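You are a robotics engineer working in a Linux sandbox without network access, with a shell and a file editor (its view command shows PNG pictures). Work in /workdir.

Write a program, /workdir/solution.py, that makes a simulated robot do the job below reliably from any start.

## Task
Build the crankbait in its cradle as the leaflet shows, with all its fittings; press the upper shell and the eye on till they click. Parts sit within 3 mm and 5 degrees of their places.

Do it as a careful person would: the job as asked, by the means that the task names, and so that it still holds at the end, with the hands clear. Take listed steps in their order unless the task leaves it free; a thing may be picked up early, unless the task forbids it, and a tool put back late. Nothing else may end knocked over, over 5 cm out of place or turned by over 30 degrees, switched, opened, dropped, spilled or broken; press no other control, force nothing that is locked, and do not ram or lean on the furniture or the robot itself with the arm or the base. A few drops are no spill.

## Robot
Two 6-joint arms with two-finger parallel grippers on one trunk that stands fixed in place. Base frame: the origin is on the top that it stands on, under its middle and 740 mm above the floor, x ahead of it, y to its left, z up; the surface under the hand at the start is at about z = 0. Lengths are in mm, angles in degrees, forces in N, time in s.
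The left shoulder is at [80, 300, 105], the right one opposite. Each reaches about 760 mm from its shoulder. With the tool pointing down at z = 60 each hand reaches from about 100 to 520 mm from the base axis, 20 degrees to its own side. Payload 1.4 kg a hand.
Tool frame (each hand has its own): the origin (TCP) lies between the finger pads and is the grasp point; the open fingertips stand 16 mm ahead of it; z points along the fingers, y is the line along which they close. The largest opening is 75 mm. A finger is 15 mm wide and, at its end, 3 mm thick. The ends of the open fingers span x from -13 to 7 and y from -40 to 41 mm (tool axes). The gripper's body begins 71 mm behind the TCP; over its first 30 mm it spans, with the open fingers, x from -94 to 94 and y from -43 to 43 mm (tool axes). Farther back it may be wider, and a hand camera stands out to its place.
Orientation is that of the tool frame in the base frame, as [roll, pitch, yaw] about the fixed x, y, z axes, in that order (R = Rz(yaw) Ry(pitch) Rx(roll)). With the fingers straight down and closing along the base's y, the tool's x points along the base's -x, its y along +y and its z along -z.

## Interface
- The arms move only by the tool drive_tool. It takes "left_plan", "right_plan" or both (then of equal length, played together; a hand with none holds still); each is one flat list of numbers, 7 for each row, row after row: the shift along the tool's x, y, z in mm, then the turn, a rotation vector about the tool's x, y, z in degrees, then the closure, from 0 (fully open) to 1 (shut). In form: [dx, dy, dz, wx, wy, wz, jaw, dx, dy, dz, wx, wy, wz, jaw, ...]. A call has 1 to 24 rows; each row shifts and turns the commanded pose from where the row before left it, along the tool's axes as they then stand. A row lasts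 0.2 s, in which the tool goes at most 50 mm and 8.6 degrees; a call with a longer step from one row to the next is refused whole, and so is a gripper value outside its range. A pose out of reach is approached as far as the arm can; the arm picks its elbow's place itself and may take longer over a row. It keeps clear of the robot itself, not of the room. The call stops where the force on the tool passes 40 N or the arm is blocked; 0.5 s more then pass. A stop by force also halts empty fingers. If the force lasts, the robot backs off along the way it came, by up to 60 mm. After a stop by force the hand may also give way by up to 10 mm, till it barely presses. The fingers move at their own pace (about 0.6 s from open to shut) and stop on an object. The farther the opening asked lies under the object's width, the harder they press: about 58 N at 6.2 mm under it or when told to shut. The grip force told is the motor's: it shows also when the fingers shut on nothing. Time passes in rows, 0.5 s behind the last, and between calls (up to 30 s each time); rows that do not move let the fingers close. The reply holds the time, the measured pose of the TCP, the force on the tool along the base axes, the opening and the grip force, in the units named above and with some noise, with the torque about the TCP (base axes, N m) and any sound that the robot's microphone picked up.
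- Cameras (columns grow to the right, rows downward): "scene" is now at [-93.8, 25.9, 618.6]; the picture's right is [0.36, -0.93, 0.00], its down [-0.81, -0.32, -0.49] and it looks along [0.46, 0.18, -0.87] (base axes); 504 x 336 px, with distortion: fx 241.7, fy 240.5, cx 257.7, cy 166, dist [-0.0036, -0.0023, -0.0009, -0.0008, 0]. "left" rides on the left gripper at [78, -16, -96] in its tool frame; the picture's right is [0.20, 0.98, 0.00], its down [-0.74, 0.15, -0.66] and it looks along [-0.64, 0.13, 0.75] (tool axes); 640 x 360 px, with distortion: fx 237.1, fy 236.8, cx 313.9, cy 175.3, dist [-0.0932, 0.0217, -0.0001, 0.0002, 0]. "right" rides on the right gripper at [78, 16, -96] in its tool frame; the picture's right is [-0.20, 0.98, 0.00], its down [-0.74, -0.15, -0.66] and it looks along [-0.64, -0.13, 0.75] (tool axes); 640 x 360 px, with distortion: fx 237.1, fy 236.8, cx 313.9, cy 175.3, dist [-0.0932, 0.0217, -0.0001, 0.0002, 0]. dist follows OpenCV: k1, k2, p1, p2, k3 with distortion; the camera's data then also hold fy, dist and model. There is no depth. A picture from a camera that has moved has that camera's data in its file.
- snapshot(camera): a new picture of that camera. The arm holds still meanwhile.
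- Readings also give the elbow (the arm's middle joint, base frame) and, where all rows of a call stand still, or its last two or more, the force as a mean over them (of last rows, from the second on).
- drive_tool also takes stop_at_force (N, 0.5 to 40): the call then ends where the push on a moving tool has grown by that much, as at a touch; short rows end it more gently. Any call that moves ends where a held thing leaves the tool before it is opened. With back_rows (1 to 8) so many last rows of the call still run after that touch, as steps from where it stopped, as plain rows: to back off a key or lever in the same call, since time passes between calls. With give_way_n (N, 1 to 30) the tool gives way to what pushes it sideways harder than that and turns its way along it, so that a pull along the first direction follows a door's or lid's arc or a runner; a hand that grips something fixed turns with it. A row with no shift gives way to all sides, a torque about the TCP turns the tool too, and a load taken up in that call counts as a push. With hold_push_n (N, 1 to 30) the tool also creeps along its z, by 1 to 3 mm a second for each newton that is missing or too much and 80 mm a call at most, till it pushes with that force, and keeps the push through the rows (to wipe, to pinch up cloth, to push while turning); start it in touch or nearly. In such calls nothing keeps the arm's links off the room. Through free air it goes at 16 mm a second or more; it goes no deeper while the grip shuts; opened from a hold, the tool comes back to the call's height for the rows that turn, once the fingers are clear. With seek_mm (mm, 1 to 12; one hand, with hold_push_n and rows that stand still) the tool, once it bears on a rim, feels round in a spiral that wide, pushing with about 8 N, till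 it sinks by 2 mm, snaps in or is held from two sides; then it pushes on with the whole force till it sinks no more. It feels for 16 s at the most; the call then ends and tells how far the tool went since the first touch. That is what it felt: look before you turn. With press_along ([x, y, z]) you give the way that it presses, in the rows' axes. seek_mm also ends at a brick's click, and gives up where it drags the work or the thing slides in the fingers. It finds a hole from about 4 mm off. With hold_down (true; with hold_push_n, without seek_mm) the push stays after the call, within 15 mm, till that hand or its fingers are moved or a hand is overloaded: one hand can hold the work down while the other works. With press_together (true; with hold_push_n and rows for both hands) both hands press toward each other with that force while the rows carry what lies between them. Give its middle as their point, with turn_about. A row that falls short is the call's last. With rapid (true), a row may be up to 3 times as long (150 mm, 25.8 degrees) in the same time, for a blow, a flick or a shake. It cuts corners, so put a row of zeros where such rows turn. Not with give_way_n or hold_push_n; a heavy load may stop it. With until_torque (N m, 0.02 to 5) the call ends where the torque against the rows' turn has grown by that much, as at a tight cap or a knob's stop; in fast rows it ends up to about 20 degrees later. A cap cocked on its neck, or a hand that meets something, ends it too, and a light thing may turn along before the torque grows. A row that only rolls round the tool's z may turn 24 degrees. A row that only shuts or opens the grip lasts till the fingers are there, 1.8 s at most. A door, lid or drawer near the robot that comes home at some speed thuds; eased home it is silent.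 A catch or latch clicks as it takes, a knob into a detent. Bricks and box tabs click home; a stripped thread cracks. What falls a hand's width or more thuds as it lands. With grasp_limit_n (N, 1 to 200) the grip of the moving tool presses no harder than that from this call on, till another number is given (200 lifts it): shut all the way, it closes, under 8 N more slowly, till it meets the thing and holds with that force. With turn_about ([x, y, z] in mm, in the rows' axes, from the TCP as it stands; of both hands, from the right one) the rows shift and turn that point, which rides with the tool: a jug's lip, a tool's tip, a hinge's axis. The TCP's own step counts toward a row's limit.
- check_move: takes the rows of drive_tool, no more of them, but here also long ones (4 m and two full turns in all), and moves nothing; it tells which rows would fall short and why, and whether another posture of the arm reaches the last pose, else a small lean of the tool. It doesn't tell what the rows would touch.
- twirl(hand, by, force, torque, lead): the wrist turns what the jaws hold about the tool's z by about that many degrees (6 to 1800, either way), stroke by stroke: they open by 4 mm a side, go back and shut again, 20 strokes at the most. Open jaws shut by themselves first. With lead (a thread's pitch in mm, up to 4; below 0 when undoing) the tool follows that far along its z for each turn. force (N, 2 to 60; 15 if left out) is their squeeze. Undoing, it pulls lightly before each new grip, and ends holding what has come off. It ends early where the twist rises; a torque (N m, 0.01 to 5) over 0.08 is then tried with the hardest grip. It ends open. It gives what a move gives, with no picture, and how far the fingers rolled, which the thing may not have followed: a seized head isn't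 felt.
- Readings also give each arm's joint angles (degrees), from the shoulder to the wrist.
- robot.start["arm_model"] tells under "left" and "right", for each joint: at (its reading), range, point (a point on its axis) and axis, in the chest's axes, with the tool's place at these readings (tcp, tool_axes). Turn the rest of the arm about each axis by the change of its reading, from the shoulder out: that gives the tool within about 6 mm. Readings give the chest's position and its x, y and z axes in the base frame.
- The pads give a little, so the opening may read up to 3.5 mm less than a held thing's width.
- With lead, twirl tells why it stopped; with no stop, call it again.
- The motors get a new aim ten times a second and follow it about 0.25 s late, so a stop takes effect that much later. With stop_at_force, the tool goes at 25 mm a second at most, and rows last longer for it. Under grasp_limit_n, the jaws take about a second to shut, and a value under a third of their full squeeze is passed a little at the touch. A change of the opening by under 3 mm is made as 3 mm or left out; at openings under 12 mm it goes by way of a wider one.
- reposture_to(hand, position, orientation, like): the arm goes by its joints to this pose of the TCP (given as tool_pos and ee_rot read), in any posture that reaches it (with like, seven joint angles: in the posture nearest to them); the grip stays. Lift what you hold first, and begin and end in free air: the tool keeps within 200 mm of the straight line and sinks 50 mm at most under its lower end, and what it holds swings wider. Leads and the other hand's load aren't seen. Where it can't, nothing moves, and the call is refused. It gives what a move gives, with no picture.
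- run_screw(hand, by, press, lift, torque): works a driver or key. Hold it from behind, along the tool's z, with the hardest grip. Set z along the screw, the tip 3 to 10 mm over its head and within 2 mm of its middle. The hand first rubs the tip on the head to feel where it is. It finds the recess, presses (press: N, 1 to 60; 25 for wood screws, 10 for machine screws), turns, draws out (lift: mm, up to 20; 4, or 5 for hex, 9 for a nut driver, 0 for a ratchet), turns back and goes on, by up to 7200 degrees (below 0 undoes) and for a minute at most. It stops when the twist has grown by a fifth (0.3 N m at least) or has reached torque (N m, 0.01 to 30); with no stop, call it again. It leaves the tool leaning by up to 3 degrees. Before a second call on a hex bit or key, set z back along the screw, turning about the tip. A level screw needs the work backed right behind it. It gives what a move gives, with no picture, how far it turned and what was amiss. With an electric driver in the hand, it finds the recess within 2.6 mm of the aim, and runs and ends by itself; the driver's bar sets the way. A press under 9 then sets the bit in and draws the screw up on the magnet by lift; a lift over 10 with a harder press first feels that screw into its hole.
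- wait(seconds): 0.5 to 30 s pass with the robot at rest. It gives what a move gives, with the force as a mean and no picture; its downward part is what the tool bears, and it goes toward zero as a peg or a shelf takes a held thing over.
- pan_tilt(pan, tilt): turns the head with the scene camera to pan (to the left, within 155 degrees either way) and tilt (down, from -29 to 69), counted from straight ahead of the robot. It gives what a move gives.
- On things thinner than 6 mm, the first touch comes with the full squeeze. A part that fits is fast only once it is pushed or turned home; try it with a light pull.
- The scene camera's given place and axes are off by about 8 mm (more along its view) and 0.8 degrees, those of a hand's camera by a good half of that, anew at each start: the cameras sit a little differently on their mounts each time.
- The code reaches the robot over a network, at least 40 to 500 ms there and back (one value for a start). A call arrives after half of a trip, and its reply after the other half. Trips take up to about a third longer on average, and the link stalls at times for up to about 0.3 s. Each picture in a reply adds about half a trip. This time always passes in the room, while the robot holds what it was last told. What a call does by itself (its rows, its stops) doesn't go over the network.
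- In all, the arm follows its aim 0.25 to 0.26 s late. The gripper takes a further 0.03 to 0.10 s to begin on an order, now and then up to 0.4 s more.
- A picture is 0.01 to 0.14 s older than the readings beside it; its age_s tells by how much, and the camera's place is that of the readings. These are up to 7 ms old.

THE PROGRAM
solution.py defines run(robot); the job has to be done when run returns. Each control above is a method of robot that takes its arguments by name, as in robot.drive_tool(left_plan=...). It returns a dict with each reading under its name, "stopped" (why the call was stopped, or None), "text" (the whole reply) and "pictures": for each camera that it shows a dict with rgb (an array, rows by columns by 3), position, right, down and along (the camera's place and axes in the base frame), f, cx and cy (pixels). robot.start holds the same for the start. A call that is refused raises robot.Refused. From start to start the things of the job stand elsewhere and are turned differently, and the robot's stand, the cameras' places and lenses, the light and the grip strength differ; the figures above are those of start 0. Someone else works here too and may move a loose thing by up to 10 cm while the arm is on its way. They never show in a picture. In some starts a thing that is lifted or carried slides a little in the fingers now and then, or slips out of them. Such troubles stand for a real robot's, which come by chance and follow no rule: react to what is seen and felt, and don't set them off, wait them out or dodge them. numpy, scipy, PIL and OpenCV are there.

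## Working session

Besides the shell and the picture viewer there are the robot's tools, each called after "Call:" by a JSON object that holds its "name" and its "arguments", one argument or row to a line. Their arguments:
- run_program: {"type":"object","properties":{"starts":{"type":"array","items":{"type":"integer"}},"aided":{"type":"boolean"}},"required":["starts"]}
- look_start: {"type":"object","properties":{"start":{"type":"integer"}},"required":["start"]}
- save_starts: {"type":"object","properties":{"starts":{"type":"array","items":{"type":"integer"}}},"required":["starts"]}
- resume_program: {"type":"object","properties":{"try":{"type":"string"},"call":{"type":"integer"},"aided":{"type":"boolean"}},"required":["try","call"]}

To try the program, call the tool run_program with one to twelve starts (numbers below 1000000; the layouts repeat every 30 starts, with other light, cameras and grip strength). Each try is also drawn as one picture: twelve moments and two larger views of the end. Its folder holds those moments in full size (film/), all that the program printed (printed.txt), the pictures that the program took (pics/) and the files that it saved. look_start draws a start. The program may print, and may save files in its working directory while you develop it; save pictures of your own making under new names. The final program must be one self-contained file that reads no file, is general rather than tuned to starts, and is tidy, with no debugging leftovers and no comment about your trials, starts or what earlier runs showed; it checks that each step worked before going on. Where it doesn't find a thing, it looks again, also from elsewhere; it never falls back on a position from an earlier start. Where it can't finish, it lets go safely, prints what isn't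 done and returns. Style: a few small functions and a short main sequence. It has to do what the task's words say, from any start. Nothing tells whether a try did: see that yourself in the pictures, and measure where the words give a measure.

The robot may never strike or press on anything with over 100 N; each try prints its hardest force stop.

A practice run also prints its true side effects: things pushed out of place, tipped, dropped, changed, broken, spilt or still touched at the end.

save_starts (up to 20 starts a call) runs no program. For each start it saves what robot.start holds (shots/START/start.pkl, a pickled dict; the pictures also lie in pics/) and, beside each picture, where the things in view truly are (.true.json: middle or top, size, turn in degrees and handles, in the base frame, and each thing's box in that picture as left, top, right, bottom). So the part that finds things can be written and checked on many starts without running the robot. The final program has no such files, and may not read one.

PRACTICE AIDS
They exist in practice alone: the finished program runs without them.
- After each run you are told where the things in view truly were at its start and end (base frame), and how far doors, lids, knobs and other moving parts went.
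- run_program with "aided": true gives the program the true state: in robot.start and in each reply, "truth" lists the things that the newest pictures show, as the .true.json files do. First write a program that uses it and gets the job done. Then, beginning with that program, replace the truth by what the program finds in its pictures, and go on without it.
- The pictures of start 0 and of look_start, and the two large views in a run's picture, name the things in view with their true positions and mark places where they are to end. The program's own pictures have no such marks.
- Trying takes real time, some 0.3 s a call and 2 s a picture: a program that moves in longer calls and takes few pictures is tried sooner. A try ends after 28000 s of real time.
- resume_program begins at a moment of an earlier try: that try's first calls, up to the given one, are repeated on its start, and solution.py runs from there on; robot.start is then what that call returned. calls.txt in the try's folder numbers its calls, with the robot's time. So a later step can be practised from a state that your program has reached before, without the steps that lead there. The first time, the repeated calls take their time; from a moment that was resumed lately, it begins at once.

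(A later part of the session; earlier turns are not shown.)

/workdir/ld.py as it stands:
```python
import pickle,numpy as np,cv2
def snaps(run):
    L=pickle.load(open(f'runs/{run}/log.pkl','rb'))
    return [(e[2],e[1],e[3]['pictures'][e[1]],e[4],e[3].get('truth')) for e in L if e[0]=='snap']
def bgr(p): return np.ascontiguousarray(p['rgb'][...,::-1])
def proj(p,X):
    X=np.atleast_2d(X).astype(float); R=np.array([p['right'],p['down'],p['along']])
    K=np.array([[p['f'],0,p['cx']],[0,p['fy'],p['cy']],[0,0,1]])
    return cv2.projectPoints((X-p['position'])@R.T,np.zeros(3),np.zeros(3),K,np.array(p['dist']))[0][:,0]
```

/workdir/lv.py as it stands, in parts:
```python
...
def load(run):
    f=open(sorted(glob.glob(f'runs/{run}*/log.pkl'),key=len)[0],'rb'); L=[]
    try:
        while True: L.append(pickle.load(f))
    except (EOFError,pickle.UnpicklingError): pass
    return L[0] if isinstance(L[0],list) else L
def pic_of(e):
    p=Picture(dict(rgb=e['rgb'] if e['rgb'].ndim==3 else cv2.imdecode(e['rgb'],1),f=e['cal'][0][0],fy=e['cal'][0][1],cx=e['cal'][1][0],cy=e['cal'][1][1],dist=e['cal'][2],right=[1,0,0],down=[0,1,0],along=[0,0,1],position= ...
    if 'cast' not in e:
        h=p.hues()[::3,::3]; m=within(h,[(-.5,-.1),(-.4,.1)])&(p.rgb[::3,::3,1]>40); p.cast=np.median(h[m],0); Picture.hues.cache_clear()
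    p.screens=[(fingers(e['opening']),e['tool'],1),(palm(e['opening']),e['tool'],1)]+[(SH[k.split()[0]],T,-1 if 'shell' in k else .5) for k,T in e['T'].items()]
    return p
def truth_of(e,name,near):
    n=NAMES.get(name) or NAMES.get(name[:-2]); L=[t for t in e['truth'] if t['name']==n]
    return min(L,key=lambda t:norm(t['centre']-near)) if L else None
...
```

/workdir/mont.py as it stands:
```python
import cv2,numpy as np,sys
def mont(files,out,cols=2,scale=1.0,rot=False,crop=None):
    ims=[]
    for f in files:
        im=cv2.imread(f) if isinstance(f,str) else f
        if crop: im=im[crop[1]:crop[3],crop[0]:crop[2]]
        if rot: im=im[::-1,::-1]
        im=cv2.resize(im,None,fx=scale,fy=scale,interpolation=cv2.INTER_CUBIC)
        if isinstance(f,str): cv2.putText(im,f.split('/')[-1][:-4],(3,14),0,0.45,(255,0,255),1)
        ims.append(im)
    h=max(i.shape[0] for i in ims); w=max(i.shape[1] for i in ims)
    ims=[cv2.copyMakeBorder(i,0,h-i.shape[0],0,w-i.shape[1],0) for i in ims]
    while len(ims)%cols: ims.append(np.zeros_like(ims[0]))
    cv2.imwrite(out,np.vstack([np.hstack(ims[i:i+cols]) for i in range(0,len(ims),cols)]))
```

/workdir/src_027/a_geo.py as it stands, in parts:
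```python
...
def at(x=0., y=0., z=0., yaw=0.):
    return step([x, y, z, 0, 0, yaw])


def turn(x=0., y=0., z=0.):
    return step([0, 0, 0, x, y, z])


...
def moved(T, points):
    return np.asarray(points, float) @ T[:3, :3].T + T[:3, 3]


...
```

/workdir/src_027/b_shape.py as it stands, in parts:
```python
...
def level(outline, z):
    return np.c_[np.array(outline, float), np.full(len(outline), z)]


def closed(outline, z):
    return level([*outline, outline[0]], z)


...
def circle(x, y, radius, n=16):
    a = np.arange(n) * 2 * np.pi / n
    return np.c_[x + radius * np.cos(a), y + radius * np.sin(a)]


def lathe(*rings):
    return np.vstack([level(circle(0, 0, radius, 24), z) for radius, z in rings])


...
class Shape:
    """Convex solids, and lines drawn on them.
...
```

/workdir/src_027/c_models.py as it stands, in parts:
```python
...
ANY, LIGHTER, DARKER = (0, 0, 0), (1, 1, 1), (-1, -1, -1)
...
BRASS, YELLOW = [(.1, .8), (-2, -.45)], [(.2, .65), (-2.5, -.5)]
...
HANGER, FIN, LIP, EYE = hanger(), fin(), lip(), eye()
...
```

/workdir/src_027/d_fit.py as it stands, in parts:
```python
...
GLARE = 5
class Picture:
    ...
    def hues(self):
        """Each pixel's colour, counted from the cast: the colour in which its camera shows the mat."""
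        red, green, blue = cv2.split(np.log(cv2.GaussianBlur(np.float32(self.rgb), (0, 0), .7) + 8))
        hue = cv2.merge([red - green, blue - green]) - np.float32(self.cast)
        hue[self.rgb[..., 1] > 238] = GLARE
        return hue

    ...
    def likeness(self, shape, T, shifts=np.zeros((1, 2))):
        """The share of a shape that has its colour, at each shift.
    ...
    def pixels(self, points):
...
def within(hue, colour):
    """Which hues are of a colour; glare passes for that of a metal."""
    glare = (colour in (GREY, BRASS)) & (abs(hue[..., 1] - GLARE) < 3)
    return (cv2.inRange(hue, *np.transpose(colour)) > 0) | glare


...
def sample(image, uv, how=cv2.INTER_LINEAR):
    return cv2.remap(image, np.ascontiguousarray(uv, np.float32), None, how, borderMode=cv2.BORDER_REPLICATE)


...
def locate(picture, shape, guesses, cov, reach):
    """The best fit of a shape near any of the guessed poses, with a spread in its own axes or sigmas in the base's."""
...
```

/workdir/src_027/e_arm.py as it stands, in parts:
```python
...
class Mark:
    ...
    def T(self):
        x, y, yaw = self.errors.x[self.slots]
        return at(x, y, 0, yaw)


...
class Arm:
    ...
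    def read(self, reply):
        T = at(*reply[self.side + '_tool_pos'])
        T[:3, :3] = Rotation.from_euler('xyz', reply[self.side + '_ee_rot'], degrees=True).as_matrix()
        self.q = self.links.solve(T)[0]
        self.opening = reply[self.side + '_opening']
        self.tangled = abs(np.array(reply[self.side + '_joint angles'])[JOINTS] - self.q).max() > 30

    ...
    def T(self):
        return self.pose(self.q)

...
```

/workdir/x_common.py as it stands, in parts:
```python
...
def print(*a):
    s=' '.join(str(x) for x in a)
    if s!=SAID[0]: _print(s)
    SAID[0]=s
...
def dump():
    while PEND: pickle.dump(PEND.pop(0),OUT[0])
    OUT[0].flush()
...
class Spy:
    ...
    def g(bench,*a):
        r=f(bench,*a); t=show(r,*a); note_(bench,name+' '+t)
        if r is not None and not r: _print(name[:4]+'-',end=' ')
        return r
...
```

```bash
cd /workdir && python lv.py 027_start105 511 545 vpn | head -30; cat src/c_models.py | sed -n 1,141p
```

```text
#511 eye view<examine<find l tip [ 283.1 -171.6   83.2] o12.5 F0.1 b fit [ 277.8 -169.4   20.6] y10.9 t88.9 s0.54 n87 true [282, -174, 16] y-79 t180
#513 eye view<examine<find l tip [ 265.8 -153.2   69.5] o12.5 F-0.6 b fit [ 277.4 -169.6   16. ] y-57.4 t89.8 s0.55 n70 true [282, -174, 16] y-79 t180
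#517 eye refit<pick<advance r tip [ 286.  -170.    55.5] o24.2 F0.8 cb fit [ 276.9 -169.9   18. ] y151.4 t90.0 s0.50 n74 true [282, -174, 16] y-79 t180
#519 eye refit<pick<advance r tip [ 276.9 -168.3   32.7] o24.2 F-0.2 b fit [ 277.2 -170.1   18. ] y157.1 t90.0 s0.51 n74 true [282, -174, 16] y-79 t180
#521 eye refit<pick<advance r tip [ 278.6 -170.    32.9] o24.2 F-0.5 cb fit [ 277.8 -170.2   18. ] y172.6 t90.0 s0.46 n74 true [282, -174, 16] y-79 t180
#524 eye pick<advance<advance r tip [ 279.  -170.3   15.4] o10.5 F0.7 b 
#526 eye track<pick<advance r tip [ 279.8 -169.8   49.9] o10.5 F1.2 cb fit [ 278.6 -170.    53. ] y-172.0 t113.4 s0.96 n27 true [283, -174, 50] y-78 t180
#528 eye track<set_down<g r tip [132.5  -4.5  22.9] o10.5 F-0.3 b fit [131.5  -5.   26.4] y-148.6 t116.5 s0.96 n28 true [136, -8, 23] y-55 t179
#530 eye track<set_down<g r tip [130.2   0.2   7.9] o10.5 F-0.2 b fit [129.3  -0.   10.7] y-149.8 t115.8 s0.91 n26 true [133, -3, 9] y-55 t180
  >> set_down 
#536 eye view<examine<find r tip [157.4  -2.5  64. ] o22.6 F0.8 cbu fit [323.7 188.4  30. ] y0.0 t90.0 s0.00 n0 true [133, -4, 4] y-56 t180
#538 eye view<examine<find r tip [147.  -12.   70.5] o22.6 F0.6 cu fit [134.4  -4.2   5.8] y-79.1 t91.1 s0.67 n70 true [133, -4, 4] y-56 t180
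#540 eye view<examine<find r tip [160.2  82.2  55.1] o22.6 F-2.0  fit [134.   -2.7   4.3] y-55.9 t94.0 s0.55 n74 true [133, -4, 4] y-56 t180
#543 eye refit<pick<advance r tip [127.7   2.4  35.6] o22.6 F-0.3 b fit [129.5  -1.6   4. ] y-135.5 t100.1 s0.64 n70 true [133, -4, 4] y-56 t180
#545 eye refit<pick<advance r tip [133.1   0.9  18.3] o22.6 F-0.4 b fit [129.2  -1.1   4.1] y-134.5 t100.1 s0.65 n70 true [133, -4, 4] y-56 t180


# ---------------------------------------------------------------- the things

ANY, LIGHTER, DARKER = (0, 0, 0), (1, 1, 1), (-1, -1, -1)
# A colour is a range of log(red / green) and of log(blue / green), both counted from the mat's.
MAT, WOOD = [(-.08, .075), (-.09, .06)], [(.3, .56), (-.36, -.02)]
GREY, CREAM, GREEN = [(.13, .28), (.1, .25)], [(.15, .3), (-.05, .09)], [(-.6, .5), (-1.6, -.38)]
BRASS, YELLOW = [(.1, .8), (-2, -.45)], [(.2, .65), (-2.5, -.5)]
ORANGE, RED = [(.5, 1.4), (-1.4, .05)], [(.75, 2), (-.22, .3)]
COLOURS = [[(-9., 9.), (-9., 9.)], MAT, WOOD, GREY, CREAM, GREEN, BRASS, YELLOW, ORANGE, RED]
FLANK = np.array([(-80, 3), (-77, 8), (-70, 14.5), (-58, 21), (-42, 25.5), (-25, 27), (-5, 26.5),
                  (17, 23.6), (38, 19.6), (58, 15.2), (80, 10)])
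OUTLINE = np.vstack([FLANK * (1, -1), FLANK[::-1]])
POCKETS = [(-30, 2, 7.6), (-7, 2, 7.6), (15, 4, 6.1), (36, 3, 6.1)]
RECESSES = [(-19, -16.9), (24, -12.4)]
SLIT = at(-52.4, -9.3, 0, 225)
SOCKET = (-60.5, 4)


def half_width(x):
    return np.interp(x, *FLANK.T)


def belly(x0, x1):
    return [(x, -half_width(x)) for x in (x0, *(x for x in FLANK[:, 0] if x0 < x < x1), x1)]


def lower_shell():
    """Origin in the middle of the flat face; x toward the tail, the belly at -y."""
    rim = [(-80, 3), *belly(-80, -63.5)], [*belly(-60.5, -21.5)]
    for (x, y), end in zip(RECESSES, (21.5, 80)):
        rim[1].extend((x + u, y + v) for u, v in [(-2.5, -3.5), (-8.5, -3.5), (-8.5, 3.5),
                                                  (8.5, 3.5), (8.5, -3.5), (2.5, -3.5)])
        rim[1].extend(belly(x + 2.5, end))
    tail = [(80, 3.5), (71.5, 3.5), (71.5, 7), (64.5, 7)]
    rim[1].extend([*np.array(tail) * (1, -1), *tail[::-1], *FLANK[::-1]])
    slit = moved(SLIT, level([(11, -1.75), (0, -1.75), (0, 1.75), (11, 1.75)], 0))
    lines = [level(r, 0) for r in rim] + [slit] + [closed(circle(*p)[::-1], 0) for p in POCKETS]
    pegs = [prism(circle(x, y, 2.5, 8), 0, 5) for x, y in [(-48, 11), (54, 0)]]
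    return Shape(CREAM, [prism(OUTLINE, -14, 0), *pegs], lines=[(line, (-.6, -.6, -1)) for line in lines], gap=1.5)


def upper_shell():
    """Origin in the middle of the flat face, which lies downward."""
    body = np.vstack([prism(OUTLINE, 0, 7.6), level(OUTLINE * (.996, .972), 11.5), level(OUTLINE * (.96, .885), 14)])
    lines = [(closed(circle(*SOCKET, 6.5, 24), 14), (-.5, 1, -.5))]
    for x in -28 + 18.1 * np.arange(6):
        y = .8 * half_width(x)
        lines += [(level([(x + 3, -6), (x + 1.9, 0), (x + 1.9 + .098 * y, y)], 14), (.3, 1, 0)),
                  (level([(x - 1 - .156 * y, y), (x - 1, 0), (x + 1.1, -6)], 14), (.3, 1, 0))]
    return Shape(GREEN, [body], ANY, lines, gap=2)


def cradle():
    """Origin on the table under the shell's middle."""
    pins = [prism(circle(x, y, 4, 12), 10, 18) for x, y in
            [(-84.5, 0), (-40, 30.5), (-40, -30.5), (48, 22.2), (48, -22.2)]]
    lines = [(closed(box(-112, 135.5, -49, 49), 10), (-1, 0, -.6)), (closed(OUTLINE, 10), ANY)]
    return Shape(GREY, [*pins, prism(box(80.7, 111, -5, 5), 10, 21)], LIGHTER, lines, 2.5,
                 [prism(box(-113, 137, -50, 50), 0, 10)])


def board():
    """The board of the fittings; origin on the table under its middle."""
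    rings = [prism(circle(x, 70, radius, 24), 12.3, 16.4)
             for x, radius in [(-68, 12), (-22, 12), (24, 10.5), (68, 10.5)]]
    slab = prism(box(-90, 90, -100, 100), 0, 12)
    rails, peg = prism(box(-67, -37, 0, 12), 12, 18), prism(circle(45, 10, 4), 12, 18)
    rim = closed(box(-89.5, 89.5, -99.5, 99.5), 11.7), (-1, 0, 0)
    return Shape(WOOD, rings, (1, .5, 0), [rim], 2.5, [slab, rails, peg])


def hanger():
    """Origin under the middle of the T head; the ring lies toward -y."""
    turns = np.radians(np.linspace(-19, -341, 18))
    ring = np.c_[6.1 * np.sin(turns), 6.1 * np.cos(turns) - 17.5]
    rim = [*ring, (2, -3), (8, -3), (8, 3), (-8, 3), (-8, -3), (-2, -3)]
    solids = [prism(p, 0, 2.5) for p in (box(-8, 8, -3, 3), box(-2, 2, -13, 0), ring)]
    lines = closed(rim, 2.5), closed(circle(0, -17.5, 3.5)[::-1], 2.5)
    shape = Shape(GREY, solids, lines=[(line, ANY) for line in lines], gap=.7)
    shape.least, shape.sure, shape.mirror = 80, .56, True
    return shape


def fin():
    """Origin under the front of the T head; the blade lies toward +x."""
    blades = [[(17, -side), (17, 8 * side), (45, 22 * side), (59, 22 * side), (49, 0)] for side in (1, -1)]
    return Shape(RED, [prism(p, 0, 3) for p in (box(0, 6, -6.5, 6.5), box(1, 18, -3, 3), *blades)], (-.7, 1, 0))


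def lip():
    """Stands on edge; origin in the middle of the tab's end, the blade toward +x."""
    half = np.array([(15.3, 10.8), (21, 14), (40, 14), (46, 9.8), (48, 0)])
    plates = box(0, 17, -10.8, 10.8), [*half, *half * (1, -1)]
    creases = [(np.array([(x, -1.1, z * side), (x, 1.1, z * side)]), ANY)
               for x, z in [(0, 10.8), *half[1:]] for side in (1, -1)]
    return Shape(ORANGE, [prism(p, -1.4, 1.4)[:, [0, 2, 1]] for p in plates], (-1, 1.2, -.3), 2 * creases)


def eye():
    body = lathe((4.7, 0), (5.9, 2), (6, 4.5), (5.7, 7), (4.3, 8))
    pupil = closed(circle(0, 0, 3.3), 8), (1, 1, 0)
    shape, loose = (Shape(YELLOW, [body], (-.2, -.5, 1), [pupil], gap=.7) for _ in range(2))
    shape.loose, loose.least = loose, 88
    return shape


def slug(radius, colour, tint):
    """A weight or rattle; origin in the middle of its foot."""
    rim = circle(0, 0, radius - 1.15, 24)
    ends = [(closed(rim, 20), (-.5, -.5, -1)), (closed(rim[::-1], 0), (-.5, -.5, -1))] if colour is GREY else []
    shape = Shape(colour, [lathe((radius - 1, 0), (radius, 1), (radius, 19), (radius - 1, 20))], tint, ends, .8)
    shape.loose = Steel(GREY, shape.solids, DARKER, gap=.8) if colour is GREY else shape
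    shape.sunk = Shape(colour, [lathe((radius + .6, 10.5), (radius, 19), (radius - 1, 20))], tint, gap=.8)
    return shape


def fingers(opening):
    """The two fingers, in the tool frame."""
    cuts = [(16, 7, -4.5, 0, 0, 2.8), (-9, 6.4, -27, .8, 1.2, 7.7), (-30, 6.5, -47, 1.6, 2.4, 16.2)]
    solids = []
    for side in (1, -1):
        rings = [[(x, side * (opening / 2 + y), z) for x, y in [(near, a), (near, thick), (far, b), (far, b + 2)]]
                 for z, near, far, a, b, thick in cuts]
        solids += [rings[0] + rings[1], rings[1] + rings[2]]
    return Shape(None, solids, LIGHTER, gap=1.5)


def palm(opening):
    """What of the hand lies behind the fingertips and may stand in a picture."""
    cuts = [(-29, 7, -47, 16.5), (-55, 7, -60, 28), (-75, -4, -60, 28)]
    roots = [[(x, side * (opening / 2 + y), z) for z, near, far, thick in cuts
              for x, y in [(near, 0), (near, thick), (far, 1), (far, 8)]] for side in (1, -1)]
    return Shape(None, [*roots, prism(box(-94, -6, -50, 50), -130, -59)])


LOWER, UPPER, CRADLE, BOARD = lower_shell(), upper_shell(), cradle(), board()
RINGS = Shape(None, BOARD.solids, LIGHTER, gap=2)
HANGER, FIN, LIP, EYE = hanger(), fin(), lip(), eye()
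WEIGHT, RATTLE = slug(6.9, GREY, LIGHTER), slug(5.5, BRASS, (-.25, 0, 1))
```

View /workdir/v/a.png

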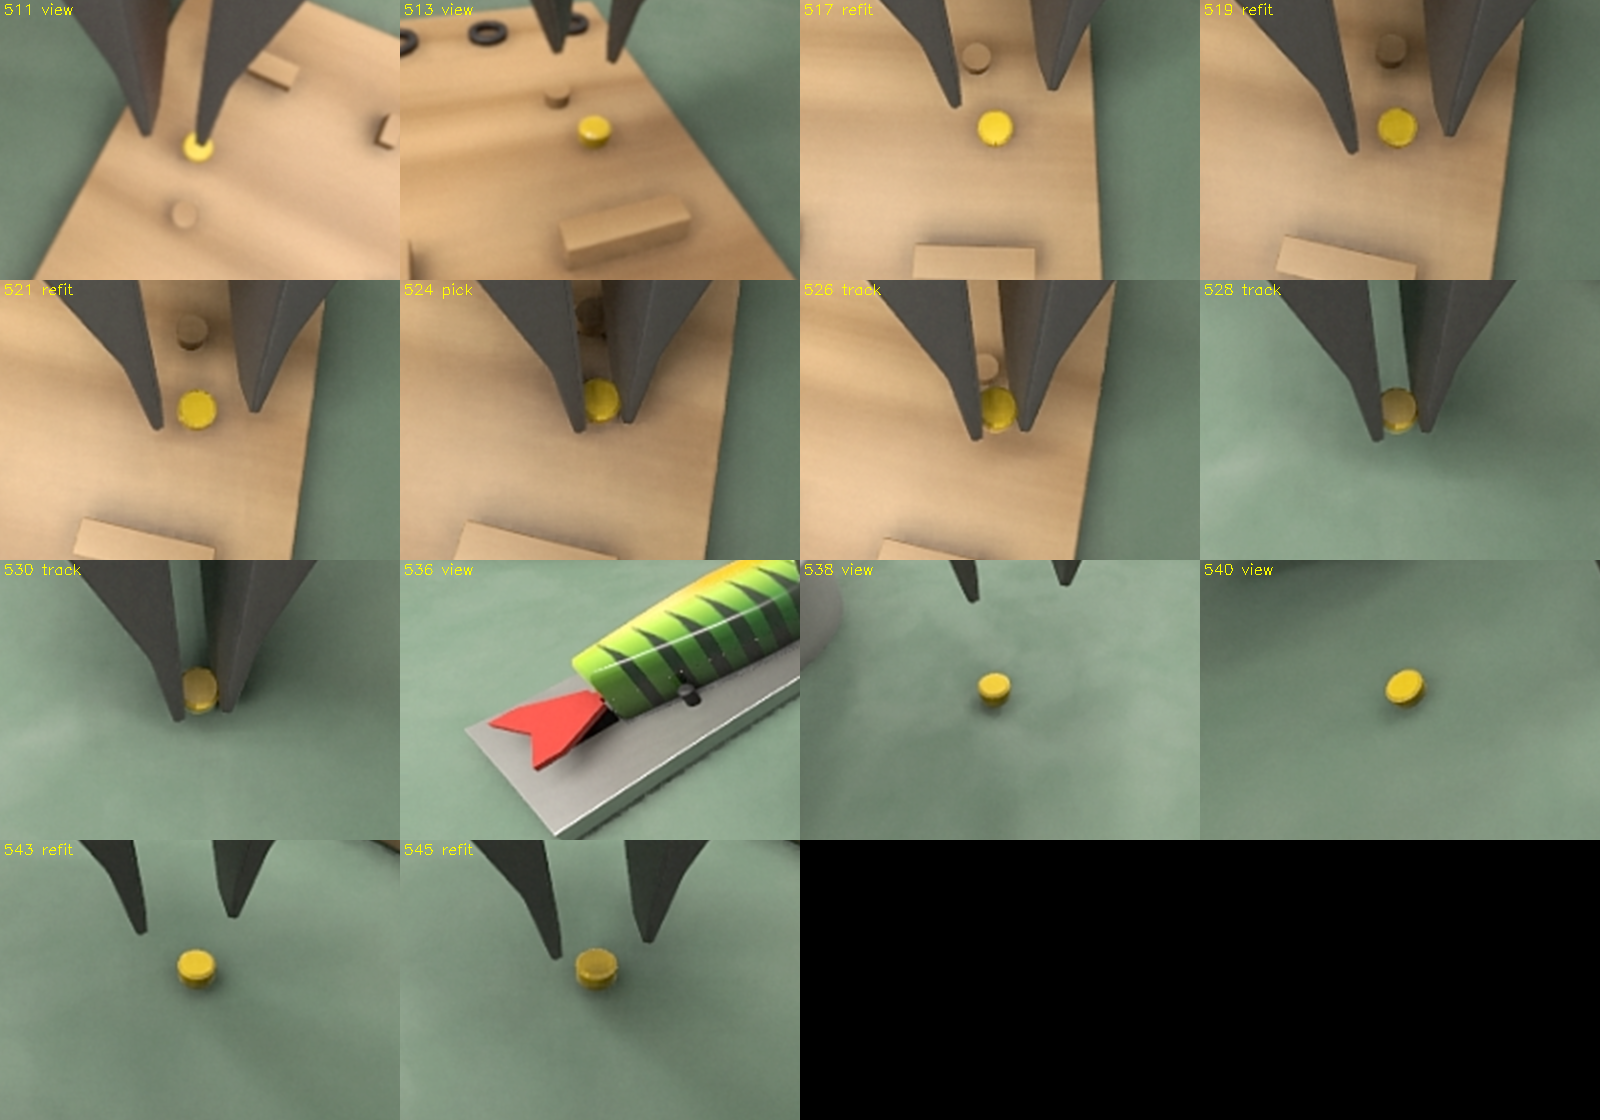

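```bash
cd /workdir && cat src/b_shape.py src/d_fit.py
```

```text
# ---------------------------------------------------------------- shapes

def level(outline, z):
    return np.c_[np.array(outline, float), np.full(len(outline), z)]


def closed(outline, z):
    return level([*outline, outline[0]], z)


def prism(outline, low, high):
    return np.vstack([level(outline, low), level(outline, high)])


def box(x0, x1, y0, y1):
    return [(x0, y0), (x1, y0), (x1, y1), (x0, y1)]


def circle(x, y, radius, n=16):
    a = np.arange(n) * 2 * np.pi / n
    return np.c_[x + radius * np.cos(a), y + radius * np.sin(a)]


def lathe(*rings):
    return np.vstack([level(circle(0, 0, radius, 24), z) for radius, z in rings])


def along(starts, ends, gap):
    """Points about a gap apart on the given segments, with their directions."""
    count = np.maximum(1, np.round(norm(ends - starts, axis=1) / gap)).astype(int)
    k = np.repeat(np.arange(len(count)), count)
    part = (np.arange(len(k)) - (np.cumsum(count) - count)[k] + .5) / count[k]
    return starts[k] + part[:, None] * (ends - starts)[k], unit(ends - starts)[k]


class Shape:
    """Convex solids, and lines drawn on them.

    A tint is the change of colour across an edge, from the inside outward or
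    from the left of a line to its right; all zero if it may be any. Supports
    are further solids whose own edges are not looked for. Loose and sunk are the
    shapes that show of it on the table and in its seat.
    """
    blur, least, sure, mirror = 1, 15, .45, False

    def __init__(self, colour, solids, tint=None, lines=(), gap=1., supports=()):
        self.solids, self.supports = [np.array(s, float) for s in solids], list(supports)
        self.faces = [np.unique(ConvexHull(s).equations.round(6), axis=0) for s in self.solids]
        self.balls = [(s.mean(0), norm(s - s.mean(0), axis=1).max()) for s in self.solids]
        self.colour, self.tint, self.gap, self.loose, self.sunk = colour, tint, gap, self, self
        self.kind = 'steel' if self.blur > 1 else 'glossy' if colour in (BRASS, YELLOW) else 'plain'
        self.bleed = .55 if colour in (GREY, BRASS) and gap < 1 else .15
        bulk = self.supports[:1] or self.solids
        inner = np.vstack([solid.mean(0) + k * (solid - solid.mean(0)) for solid in bulk for k in (.75, .45)])
        self.inner = inner[::len(inner) // 50 + 1]
        self.corners = np.vstack(self.solids + self.supports)
        self.middle, self.marks = (self.corners.min(0) + self.corners.max(0)) / 2, []
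        for line, line_tint in lines:
            points, ways = along(line[:-1], line[1:], gap)
            self.marks.append((points, ways, np.tile(line_tint, (len(points), 1))))

    def hides(self, eye, points, margin=0., short=.6):
        """Which of the points have this shape between them and the eye."""
        hidden, rays = np.zeros(len(points), bool), points - eye
        length = norm(rays, axis=1)
        for faces, (centre, radius) in zip(self.faces, self.balls):
            toward = centre - eye
            near = toward @ toward - (rays @ toward / length) ** 2 < (radius + 2 * abs(margin)) ** 2
            if near.any():
                rate = rays[near] @ faces[:, :3].T + 1e-9
                meet = (margin - faces[:, 3] - faces[:, :3] @ eye) / rate
                enter, leave = np.where(rate < 0, meet, 0).max(1), np.where(rate > 0, meet, np.inf).min(1)
                hidden[near] |= enter < np.minimum(leave, 1 - short / length[near])
        return hidden

    def facing(self, up):
        return self

    def edges(self, eye):
        """Points, directions and tints of the edges that show from the eye."""
        found = [(p[k], w[k], t[k]) for p, w, t in self.marks for k in [~self.hides(eye, p)]]
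        for solid in self.solids if self.tint is not None else ():
            ahead = unit(solid.mean(0) - eye)
            side = unit(np.cross(ahead, [.31, .53, .79]))
            flat = (solid - eye) @ np.c_[side, np.cross(side, ahead)] / ((solid - eye) @ ahead)[:, None]
            rim = solid[cv2.convexHull(flat.astype(np.float32), returnPoints=False).ravel()]
            points, ways = along(rim, np.roll(rim, -1, 0), self.gap)
            outside = points + .3 * unit(np.cross(points - eye, ways))
            k = ~self.hides(eye, outside, short=-1000)
            found.append((points[k], ways[k], np.tile(self.tint, (k.sum(), 1))))
        return [np.vstack(column) for column in zip(*found)]


class Steel(Shape):
    """A polished solid: its sides mirror the ground, and only what faces up shows grey, with a soft edge."""
    blur = 2

    def facing(self, up):
        heights = self.corners @ up
        return Shape(self.colour, [self.corners[heights > heights.max() - 4]], self.tint, gap=self.gap)

# ---------------------------------------------------------------- fitting shapes to pictures

GLARE = 5


class Picture:
    """A picture, where its camera stood, and what stands in the way in it."""

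    def __init__(self, data, camera=None, cast=(0, 0)):
        self.rgb = data['rgb']
        self.focal = np.array([data['f'], data.get('fy', data['f'])])
        self.centre = np.array([data['cx'], data['cy']])
        self.lens = np.array(data.get('dist', np.zeros(5)), float)
        self.size = np.array(self.rgb.shape[1::-1])
        told = frame([data['right'], data['down'], data['along']], data['position'])
        self.camera = told if camera is None else camera
        self.cast, self.screens, self.above = cast, [], None

    @functools.lru_cache(2)
    def hues(self):
        """Each pixel's colour, counted from the cast: the colour in which its camera shows the mat."""
        red, green, blue = cv2.split(np.log(cv2.GaussianBlur(np.float32(self.rgb), (0, 0), .7) + 8))
        hue = cv2.merge([red - green, blue - green]) - np.float32(self.cast)
        hue[self.rgb[..., 1] > 238] = GLARE
        return hue

    @functools.lru_cache(4)
    def image(self, kind, soft=0):
        """The image to look for edges in: softened by so much, or else in linear light.

        Steel is told by its hue alone, and what is glossy and yellow gets its colour back where it glares.
        """
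        image = np.float32(self.rgb)
        if kind == 'steel':
            image[:] = np.interp(self.hues()[..., 1:], (0, .2), (180, 220))
        elif kind == 'glossy':
            glare = grown(np.interp(image[..., 1], (225, 242), (0, 1)), 1)
            image[..., 2] *= cv2.GaussianBlur(1 - glare, (0, 0), .7)
        return cv2.GaussianBlur(image, (0, 0), soft) if soft else cv2.pow(image / 255, 2.2)

    def likeness(self, shape, T, shifts=np.zeros((1, 2))):
        """The share of a shape that has its colour, at each shift.

        A tipped mirror has any, unless it is seen edge-on. So has the glossy eye when it is seen head-on.
        """
        points, squarely = moved(T, shape.facing(T[2, :3]).inner), unit(self.eye - T[:3, 3]) @ T[:3, 2]
        uv = self.pixels(points[self.shows(points, but=shape)])
        if shape.mirror and tilt_of(T) > 25:
            return np.full(len(shifts), float(squarely > .6))
        if shape.colour is None or len(uv) < 5 or shape.colour is YELLOW and min(squarely, T[2, 2]) > .95:
            return np.ones(len(shifts))
        return within(sample(self.hues(), uv[:, None] + shifts), shape.colour).mean(0)

    @property
    def eye(self):
        return self.camera[:3, 3]

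    def pixels(self, points):
        p = moved(inv(self.camera), points)
        depth = np.maximum(p[..., 2], 1e-3)
        x, y = np.clip(p[..., 0] / depth, -3, 3), np.clip(p[..., 1] / depth, -3, 3)
        k1, k2, p1, p2, _ = self.lens
        r = x * x + y * y
        grow = 1 + k1 * r + k2 * r * r
        return np.stack([x * grow + 2 * p1 * x * y + p2 * (r + 2 * x * x),
                         y * grow + 2 * p2 * x * y + p1 * (r + 2 * y * y)], -1) * self.focal + self.centre

    def rays(self, pixels):
        K = np.diag([*self.focal, 1.])
        K[:2, 2] = self.centre
        flat = cv2.undistortPointsIter(np.array(pixels, float).reshape(-1, 1, 2), K, self.lens,
                                       None, None, (3, 30, 1e-6))[:, 0]
        return unit(np.c_[flat, np.ones(len(flat))] @ self.camera[:3, :3].T)

    def shows(self, points, but=None, border=4):
        """Which points are in the frame and behind none of the screens."""
        uv = self.pixels(points)
        seen = ((uv > border) & (uv < self.size - 1 - border)).all(1)
        for shape, T, margin in self.screens:
            if shape is not but:
                seen &= ~shape.hides(moved(inv(T), self.eye), moved(inv(T), points), margin)
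        return seen

    def edges(self, shape, T):
        """A shape's visible edges: their points on it, pixels, normals and tints."""
        points, ways, tints = shape.facing(T[2, :3]).edges(moved(inv(T), self.eye))
        k = self.shows(moved(T, points), but=shape)
        uv = self.pixels(moved(T, points[k]))
        way = unit(self.pixels(moved(T, points[k] + .1 * ways[k])) - uv)
        return points[k], uv, np.c_[-way[:, 1], way[:, 0]], tints[k]


def within(hue, colour):
    """Which hues are of a colour; glare passes for that of a metal."""
    glare = (colour in (GREY, BRASS)) & (abs(hue[..., 1] - GLARE) < 3)
    return (cv2.inRange(hue, *np.transpose(colour)) > 0) | glare


def grown(image, radius):
    return cv2.dilate(image, cv2.getStructuringElement(cv2.MORPH_ELLIPSE, (2 * radius + 1,) * 2))


def sample(image, uv, how=cv2.INTER_LINEAR):
    return cv2.remap(image, np.ascontiguousarray(uv, np.float32), None, how, borderMode=cv2.BORDER_REPLICATE)


def contrast(slope, tints):
    """The strength of colour slopes (edge, place, colour) of the kind that the tints ask."""
    strength, free = (slope @ np.float32(unit(tints))[..., None])[..., 0], ~tints.any(1)
    strength[free] = np.sqrt(slope[free] ** 2 @ np.ones(3, np.float32))
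    return strength


def find_edges(image, uv, normals, tints, reach):
    """How far along each normal the edge truly lies, and how much to trust that."""
    s = np.arange(-reach - 3, reach + 3.01, .25)
    line = uv[:, None] + s[:, None] * normals[:, None]
    aside = normals[:, None, ::-1] * [.6, -.6]
    light = sum(sample(image, line + k * aside, cv2.INTER_CUBIC) for k in (-1, 0, 1)) / 3
    shade = np.maximum(light, 1e-6) ** (1 / 2.2) * 255
    strength = contrast(4 * gaussian_filter1d(shade, 2, axis=1, order=1), tints)
    peak = (strength >= np.roll(strength, 1, 1)) & (strength >= np.roll(strength, -1, 1)) & (abs(s) <= reach)
    rank = np.sqrt(np.maximum(strength, 0)) * np.exp(-.7 * (s / reach) ** 2) * peak
    k, rows = rank.argmax(1), np.arange(len(uv))
    slope = gaussian_filter1d(light, 2, axis=1, order=1)
    inside = shade[rows, np.maximum(k - 8, 0)] + 10
    kind = np.where(tints.any(1)[:, None], tints / inside ** 1.2, slope[rows, k])
    slope = np.maximum(np.einsum('ijk,ik->ij', slope, kind), 0) + 1e-15
    offset = s[k]
    for _ in range(4):
        weight = slope * np.exp(-.5 * (s - offset[:, None]) ** 2)
        offset = weight @ s / weight.sum(1)
    trust = np.clip((strength[rows, k] - 2.5) / 8, 0, 1) * peak[rows, k] * (abs(offset - s[k]) < 1)
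    glare = ((shade.min(2) > 250) & (abs(s - offset[:, None]) < 2)).any(1)
    return offset, trust * np.where(glare, .45, 1)


class Fit:
    """A pose, the share of the edges that bear it out, and how well it is known."""

    def __init__(self, T, score=0., count=0, cov=None):
        self.T, self.score, self.count, self.cov = T, score, count, cov


def best(fits):
    return max(fits, key=lambda found: found.score, default=Fit(None))


def spread(*sigmas):
    return np.diag(np.square(np.array(sigmas, float)))


def upright(T, *sigmas):
    """A spread along the base's axes, told in the axes of a pose."""
    R = block_diag(T[:3, :3], T[:3, :3])
    return R.T @ spread(*sigmas) @ R


def fit(views, T, cov, reaches=(4, 3, 2, 1.5), prior=None):
    """Moves a pose till its shape's edges lie on those in the views (picture, shape).

    One more unknown for each view takes up that all edges may seem a little too far out.
    """
    prior = T if prior is None else prior
    blur, bleeds = views[0][1].blur, np.eye(len(views))
    firmness = np.linalg.inv(block_diag(cov, views[0][1].bleed ** 2 * bleeds))
    for reach in reaches:
        J, miss, trust = [np.zeros((0, len(firmness)))], [[]], [[]]
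        for (picture, shape), bleed in zip(views, bleeds):
            points, uv, normals, tints = picture.edges(shape, T)
            if len(points):
                offset, weight = find_edges(picture.image(shape.kind), uv, normals, tints, reach + blur - 1)
                nudged = picture.pixels(moved(T, points[:, None] + .01 * np.eye(3)))
                pull = np.einsum('ijk,ik->ij', nudged - uv[:, None], normals) / .01
                J.append(np.c_[pull, np.radians(np.cross(points, pull)), np.tile(bleed, (len(uv), 1))])
                miss.append(offset)
                trust.append(weight)
        J, miss, trust = np.vstack(J), np.concatenate(miss), np.concatenate(trust)
        off, change = np.r_[unstep(inv(prior) @ T), 0 * bleeds[0]], np.zeros(len(firmness))
        for width in blur * np.geomspace(reach, max(.3, reach / 5), 5):
            weight = trust / (1 + ((miss - J @ change) / width) ** 2) ** 2 / (.4 * blur ** 2) ** 2
            H = J.T @ (weight[:, None] * J) + firmness
            change = np.linalg.solve(H, J.T @ (weight * miss) - firmness @ off)
        T = T @ step(change[:6])
    agree = np.minimum(1, 2 * trust) * np.exp(-((miss - J @ change) / (.8 * blur)) ** 4)
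    colour = min(1, 6 / blur ** 2 * max(picture.likeness(shape, T)[0] for picture, shape in views))
    return Fit(T, colour * agree.sum() / max(len(agree), views[0][1].least), len(agree), np.linalg.inv(H)[:6, :6])


def slide(picture, shape, T, reach):
    """The best shift of a shape across the picture, up to a reach in pixels: (score, pose)."""
    points, uv, normals, tints = picture.edges(shape, T)
    if len(points) < 10:
        return 0., T
    k = np.linspace(0, len(points) - 1, min(len(points), 120)).astype(int)
    uv, normals, tints = uv[k], normals[k], tints[k]
    stride = 1 if reach < 16 else 2
    s = np.arange(-reach, reach + 1, stride)
    shifts = np.stack(np.meshgrid(s, s), -1).reshape(-1, 2)
    soft = picture.image(shape.kind, .5 + .6 * stride)
    outer, inner = (sample(soft, np.float32(uv + side * normals)[:, None] + np.float32(shifts)) for side in (1, -1))
    score = np.tanh(contrast(outer - inner, tints) / 14).mean(0) - .05 * (shifts ** 2).sum(1) / reach ** 2
    score += .8 * np.minimum(picture.likeness(shape, T, shifts), .25)
    a, b = picture.rays([uv.mean(0), uv.mean(0) + shifts[score.argmax()]])
    return score.max(), at(*picture.eye) @ turn(*np.degrees(np.cross(a, b))) @ at(*-picture.eye) @ T


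def locate(picture, shape, guesses, cov, reach):
    """The best fit of a shape near any of the guessed poses, with a spread in its own axes or sigmas in the base's."""
    slid = sorted(((*slide(picture, shape, T, reach), T) for T in guesses), key=lambda s: -s[0])
    fits = [Fit(guesses[0], cov=np.eye(6))]
    for _, T, guess in slid[:3]:
        found = fit([(picture, shape)], T, cov if np.ndim(cov) == 2 else upright(guess, *cov), (6, 4, 3, 2, 1.5), guess)
        if found.T[2, :3] @ guess[2, :3] > .93:
            fits.append(found)
    return best(fits)
```

```bash
cd /workdir && cat t8.py | head -30; cat t9.py | head -40; cat dev.py | head -30; cat ed.py
```

```text
"""eye pictures: collect"""
from lv import *
out=[]
for d in sorted(glob.glob('runs/02[4-6]_start*')):
    try: L=load(d[5:])
    except Exception: continue
    for e in L:
        if e['kind']=='look' and e['tag']=='eye':
            fits=[f for f in e['fits'] if f[0] and f[0][0]=='EYE']
            if fits: out.append((d[5:],e,fits))
pickle.dump(out,open('eyes.pkl','wb')); print(len(out))
from lv import *
out=pickle.load(open('eyes.pkl','rb'))
R=[]
for run,e,fits in out:
    w=e['where'].split('<')[0]
    if run=='025_start40' or w=='track': continue
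    p=pic_of(e); p.screens=[s for s in p.screens if s[0] is not EYE]
    guess=fits[0][4]
    if tilt_of(guess)>40: guess=at(*moved(guess,EYE.middle)-EYE.middle)
    f=locate(p,EYE.loose,[guess],(4,4,2,2,2,2),12); mid=moved(f.T,EYE.middle)
    g=locate(p,EYE.loose,[at(*mid)@turn(z=yaw)@turn(y=90)@at(*-EYE.middle) for yaw in range(0,180,30)],(8,8,6,3,3,12),14)
    sq=unit(p.eye-guess[:3,3])@guess[:3,2]
    if f.score<.7 or g.score>f.score-.1 or sq>.93: print(run,e['n'],e['where'][:22],'old %.2f'%fits[0][2],'new %.2f n%d'%(f.score,f.count),(f.T[:3,3]-guess[:3,3]).round(1),'sq %.2f'%sq,'side %.2f'%g.score)
import glob,pickle,sys,os
for _f in sorted(glob.glob('/workdir/src/[a-y]_*.py')): exec(compile(open(_f).read(),_f,'exec'))
wrap=lambda a:(a+180)%360-180
from ld import snaps
from scipy.optimize import least_squares
from mont import mont
np.set_printoptions(precision=2,suppress=True,linewidth=160)
def draw(pic,items,scale=2,crop=None,gamma=1,dots=True):
    im=(255*(pic.rgb/255)**gamma).astype(np.uint8)[...,::-1]
    im=cv2.resize(np.ascontiguousarray(im),None,fx=scale,fy=scale,interpolation=cv2.INTER_CUBIC)
    for k,(shape,T) in enumerate(items):
        _,uv,n,t=pic.edges(shape,T)
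        if len(uv)==0: continue
        off,tr=find_edges(pic.image(shape.kind),uv,n,t,1.5)
        for u,o,w in zip(uv,off,tr):
            q=((u+.5)*scale-.5)
            cv2.circle(im,(int(q[0]*16),int(q[1]*16)),10,(255,80,0) if w>.3 and abs(o)<.6 else (255,0,255),-1,cv2.LINE_AA,4)
    if crop is not None:
        c,w,h=crop; im=cv2.getRectSubPix(im,(int(w*scale),int(h*scale)),(float(round(c[0]*scale)),float(round(c[1]*scale))))
    return np.ascontiguousarray(im[::-1,::-1])
def adjust(views,build,par,sig,Ts,covs,rounds=(3,2,1.5,1.5),mask=None):
    """views: list of lists of (pic,key); build(par,key)->Shape. Joint GN over poses and shape parameters."""
    par=np.array(par,float); par0=par.copy(); sig=np.array(sig,float); Ts=list(Ts); T0=list(Ts); n=len(par); free=np.nonzero(sig>0)[0]
    for reach in rounds:
        cache={}
        def sh(j,key):
            if (j,key) not in cache:
                q=par.copy()
                if j>=0: q[j]+=.02
                cache[j,key]=build(q,key)
def sub(f,a,b):
    s=open('/workdir/src/'+f).read(); assert s.count(a)==1,(f,a,s.count(a)); open('/workdir/src/'+f,'w').write(s.replace(a,b))
def swap(f,start,end,new):
    """replaces from the line beginning with start up to (not including) end; end None = end of file"""
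    s=open('/workdir/src/'+f).read(); assert s.count(start)==1,(f,start,s.count(start)); i=s.index(start); j=len(s) if end is None else s.index(end,i+1)
    open('/workdir/src/'+f,'w').write(s[:i]+new+s[j:])
```

```bash
cd /workdir && cat > t15.py <<'E'
from lv import *
import pickle,os
if not os.path.exists('eyes_ud.pkl'):
    L=load('027_start105'); out=[]
    for e in L:
        if e['kind']=='look' and e['tag']=='eye' and e['n']>510:
            t=truth_of(e,'eye',np.zeros(3)); fits=[f for f in e['fits'] if f[0] and f[0][0] in('EYE','EYEL') and f[2]>.4]
            if t and fits and not e['where'].startswith('track'): out.append((e,t,max(fits,key=lambda f:f[2])))
    pickle.dump(out,open('eyes_ud.pkl','wb'))
def model(base,rim):
    body = lathe(*base, (6, 4.5), (5.7, 7), (4.3, 8))
    lines=[(closed(circle(0, 0, 3.3), 8), (1, 1, 0))]+([(closed(circle(0,0,rim),0),ANY)] if rim else [])
    s=Shape(YELLOW, [body], (-.2, -.5, 1), lines, gap=.7); s.least=88; return s
def three(p,S,mid):
    return [locate(p,S,[at(*mid)@st@at(*-S.middle) for st in side],(8,8,6,3,3,12),14) for side in([at()],[turn(z=yaw)@turn(y=90) for yaw in range(0,180,30)],[turn(x=180)])]
MS=[model([(4.7,0),(5.9,2)],0),model([(5.3,0),(5.9,1.5)],5.3),model([(5.6,0),(5.9,1)],5.6)]
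for e,t,f in pickle.load(open('eyes_ud.pkl','rb'))[:24]:
    p=pic_of(e); p.screens=[s for s in p.screens if s[0] is not EYE]
    mid=moved(f[1],EYE.middle)
    print(e['n'],e['where'][:12],'t%d'%t['tilt'],*['| '+' '.join('%.2f'%g.score for g in three(p,S,mid)) for S in MS])
R=[]
for run,e,fits in pickle.load(open('eyes.pkl','rb'))[::3]:
    w=e['where'].split('<')[0]
    if run=='025_start40' or w=='track': continue
    p=pic_of(e); p.screens=[s for s in p.screens if s[0] is not EYE]
    guess=fits[0][4]; mid=moved(guess,EYE.middle)
    R.append([[g.score for g in three(p,S,mid)] for S in MS])
R=np.array(R); print(R.shape); print(R.mean(0)); print((R[:,:,0]-R[:,:,2]).T.round(2))
E
python t15.py | head -60
```

```text
511 view<examine t180 | 0.53 0.46 0.53 | 0.53 0.59 0.86 | 0.55 0.56 0.89
513 view<examine t180 | 0.59 0.59 0.61 | 0.58 0.63 0.82 | 0.25 0.65 0.83
517 refit<pick<a t180 | 0.65 0.63 0.71 | 0.65 0.60 0.96 | 0.66 0.59 0.96
519 refit<pick<a t180 | 0.68 0.62 0.71 | 0.69 0.65 0.91 | 0.71 0.62 0.92
521 refit<pick<a t180 | 0.61 0.64 0.63 | 0.61 0.64 0.83 | 0.61 0.65 0.83
538 view<examine t180 | 0.28 0.70 0.69 | 0.32 0.72 0.88 | 0.38 0.68 0.83
540 view<examine t180 | 0.57 0.61 0.63 | 0.31 0.68 0.88 | 0.34 0.69 0.89
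543 refit<pick<a t180 | 0.41 0.63 0.64 | 0.29 0.69 0.86 | 0.29 0.68 0.86
545 refit<pick<a t180 | 0.61 0.68 0.68 | 0.67 0.81 0.82 | 0.70 0.80 0.90
562 view<examine t180 | 0.51 0.64 0.63 | 0.27 0.62 0.84 | 0.14 0.60 0.83
564 view<examine t180 | 0.32 0.68 0.68 | 0.30 0.72 0.90 | 0.24 0.72 0.95
569 refit<pick<a t180 | 0.62 0.64 0.65 | 0.57 0.68 0.76 | 0.59 0.70 0.83
572 view<examine t180 | 0.67 0.68 0.73 | 0.67 0.67 0.99 | 0.67 0.68 1.00
575 view<examine t180 | 0.58 0.72 0.70 | 0.52 0.65 0.86 | 0.53 0.67 0.92
578 refit<pick<a t180 | 0.67 0.56 0.73 | 0.67 0.60 0.99 | 0.68 0.65 0.99
580 refit<pick<a t180 | 0.66 0.55 0.73 | 0.66 0.60 0.95 | 0.66 0.66 0.98
640 view<examine t180 | 0.25 0.48 0.30 | 0.37 0.54 0.30 | 0.22 0.60 0.69
707 view<examine t180 | 0.24 0.25 0.05 | 0.43 0.54 0.82 | 0.43 0.51 0.28
711 view<examine t180 | 0.28 0.39 0.27 | 0.30 0.43 0.33 | 0.38 0.46 0.73
745 view<seated< t180 | 0.39 0.31 0.00 | 0.39 0.36 0.51 | 0.39 0.30 0.25
791 view<examine t180 | 0.08 0.35 0.32 | 0.27 0.33 0.19 | 0.28 0.36 0.20
(49, 3, 3)
[[0.82 0.48 0.52]
 [0.82 0.54 0.65]
 [0.83 0.53 0.66]]
[[ 0.22  0.48  0.77  0.3   0.28  0.27  0.27  0.38  0.33  0.25  0.27  0.27  0.64  0.2   0.36  0.22  0.15 -0.01  0.25  0.29  0.3   0.22  0.23  0.23  0.26  0.25
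   0.21  0.29  0.12  0.18  0.16  0.29  0.61  0.27  0.77  0.82  0.16  0.18  0.28  0.15  0.27  0.28  0.3   0.13  0.28  0.51  0.28  0.22  0.29]
 [ 0.06  0.3   0.76  0.03  0.15  0.    0.09  0.54  0.25 -0.02  0.07  0.16  0.43  0.01  0.01  0.1   0.22  0.45  0.13  0.1   0.12 -0.35 -0.04 -0.02  0.09 -0.1
   0.09  0.15  0.02  0.29  0.37  0.25  0.38 -0.    0.77  0.78  0.2   0.06  0.1   0.04  0.02  0.15  0.15 -0.11  0.57  0.3   0.13  0.09  0.2 ]
 [ 0.02  0.31  0.8   0.02  0.11 -0.    0.01  0.44  0.51 -0.01  0.06  0.06  0.16 -0.01  0.03  0.09  0.33  0.44  0.08  0.03  0.14  0.22 -0.04 -0.03  0.1  -0.08
   0.11  0.08  0.15  0.18  0.41  0.32  0.26  0.01  0.74  0.86  0.07  0.02  0.08 -0.1   0.03  0.11  0.12  0.11  0.53  0.29  0.08  0.06  0.15]]
```

```bash
cd /workdir && cat > t16.py <<'E'
exec(open('t15.py').read().split('MS=[')[0])
S=model([(5.6,0),(5.9,1)],5.6)
def like(p,T):
    pts=moved(T,level(np.vstack([circle(0,0,2.4,12),circle(0,0,1.2,6)]),0)); uv=p.pixels(pts)
    h=sample(p.hues(),uv[:,None]); y=within(h,YELLOW)[:,0]; g=abs(h[:,0,1]-GLARE)<3
    return '%.2f y%.2f g%.2f'%(p.likeness(S,T)[0],y.mean(),g.mean())
for e,t,f in pickle.load(open('eyes_ud.pkl','rb'))[:24]:
    p=pic_of(e); p.screens=[s for s in p.screens if s[0] is not EYE]
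    g=three(p,S,moved(f[1],EYE.middle))
    print(e['n'],' '.join('%.2f'%x.score for x in g),like(p,g[2].T))
for run,e,fits in pickle.load(open('eyes.pkl','rb'))[::3]:
    w=e['where'].split('<')[0]
    if run=='025_start40' or w=='track': continue
    p=pic_of(e); p.screens=[s for s in p.screens if s[0] is not EYE]
    g=three(p,S,moved(fits[0][4],EYE.middle))
    if g[2].score>.6: print(run,e['n'],e['where'][:16],' '.join('%.2f'%x.score for x in g),like(p,g[2].T))
E
python t16.py | head -70
```

```text
511 0.55 0.56 0.89 1.00 y0.89 g0.00
513 0.25 0.65 0.83 1.00 y1.00 g0.00
517 0.66 0.59 0.96 1.00 y1.00 g0.00
519 0.71 0.62 0.92 1.00 y1.00 g0.00
521 0.61 0.65 0.83 1.00 y1.00 g0.00
538 0.38 0.68 0.83 1.00 y1.00 g0.00
540 0.34 0.69 0.89 1.00 y1.00 g0.00
543 0.29 0.68 0.86 1.00 y1.00 g0.00
545 0.70 0.80 0.90 1.00 y1.00 g0.00
562 0.14 0.60 0.83 1.00 y1.00 g0.00
564 0.24 0.72 0.95 1.00 y1.00 g0.00
569 0.59 0.70 0.83 1.00 y1.00 g0.00
572 0.67 0.68 1.00 1.00 y1.00 g0.00
575 0.53 0.67 0.92 1.00 y1.00 g0.00
578 0.68 0.65 0.99 1.00 y1.00 g0.00
580 0.66 0.66 0.98 1.00 y1.00 g0.00
640 0.22 0.60 0.69 0.85 y1.00 g0.00
707 0.43 0.51 0.28 0.90 y1.00 g0.00
711 0.38 0.46 0.73 0.95 y1.00 g0.00
745 0.39 0.30 0.25 0.05 y0.00 g0.67
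791 0.28 0.36 0.20 0.60 y1.00 g0.00
024_start35 460 refit<pick<advan 0.95 0.58 0.92 0.94 y0.56 g0.00
024_start35 525 refit<pick<advan 0.97 0.58 0.94 0.77 y0.33 g0.00
024_start51 642 refit<pick<advan 0.95 0.66 0.84 0.75 y0.11 g0.00
024_start51 701 view<examine<fin 0.95 0.63 0.96 0.79 y0.44 g0.00
024_start51 708 refit<pick<advan 0.95 0.53 0.93 0.79 y0.33 g0.00
024_start59 573 refit<pick<advan 0.98 0.51 0.99 0.23 y0.28 g0.00
025_start30 544 refit<pick<advan 0.97 0.54 0.91 0.88 y0.50 g0.00
025_start31 476 refit<pick<advan 0.97 0.61 0.91 0.85 y0.50 g0.00
025_start31 496 view<seated<g 0.80 0.69 0.65 0.65 y0.06 g0.00
025_start32 563 view<examine<fin 0.90 0.83 0.91 0.85 y0.06 g0.00
025_start32 577 view<examine<fin 1.00 0.53 0.97 0.48 y0.44 g0.00
025_start32 587 refit<pick<advan 0.80 0.73 0.72 0.98 y0.56 g0.00
025_start33 454 refit<pick<advan 0.96 0.56 0.87 0.83 y0.56 g0.00
025_start41 438 refit<pick<advan 0.88 0.53 0.85 0.67 y0.50 g0.00
025_start54 413 refit<pick<advan 0.97 0.61 0.84 0.83 y0.50 g0.00
026_start34 504 refit<pick<advan 0.96 0.61 0.99 0.46 y0.39 g0.00
026_start38 447 view<examine<fin 0.96 0.63 0.99 0.94 y0.50 g0.00
026_start38 456 refit<pick<advan 0.99 0.48 0.88 0.69 y0.39 g0.00
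026_start38 470 refit<pick<advan 0.71 0.51 0.79 0.48 y0.28 g0.00
026_start38 478 view<examine<fin 0.89 0.69 0.79 0.92 y0.33 g0.00
026_start38 488 view<examine<fin 0.94 0.70 0.86 0.83 y0.39 g0.00
026_start38 496 refit<pick<advan 0.83 0.68 0.68 0.96 y0.33 g0.00
026_start44 427 refit<pick<advan 0.97 0.60 0.96 0.29 y0.17 g0.00
026_start46 511 view<examine<fin 0.89 0.74 0.82 0.88 y0.67 g0.00
026_start46 524 view<examine<fin 0.97 0.61 0.94 0.88 y0.56 g0.00
026_start46 534 refit<pick<advan 0.98 0.59 0.89 0.85 y0.56 g0.00
026_start46 554 view<examine<fin 0.81 0.69 0.91 0.88 y0.50 g0.00
026_start48 482 refit<pick<advan 0.99 0.55 0.96 0.90 y0.50 g0.00
026_start52 447 refit<pick<advan 0.91 0.70 0.80 0.79 y0.44 g0.00
026_start66 488 refit<pick<advan 0.97 0.62 0.85 0.83 y0.44 g0.00
026_start73 791 refit<pick<advan 0.98 0.61 0.90 0.85 y0.56 g0.00
026_start77 426 refit<pick<advan 0.88 0.65 0.82 0.81 y0.44 g0.00
026_start79 513 refit<pick<advan 0.89 0.55 0.74 0.92 y0.50 g0.00
```

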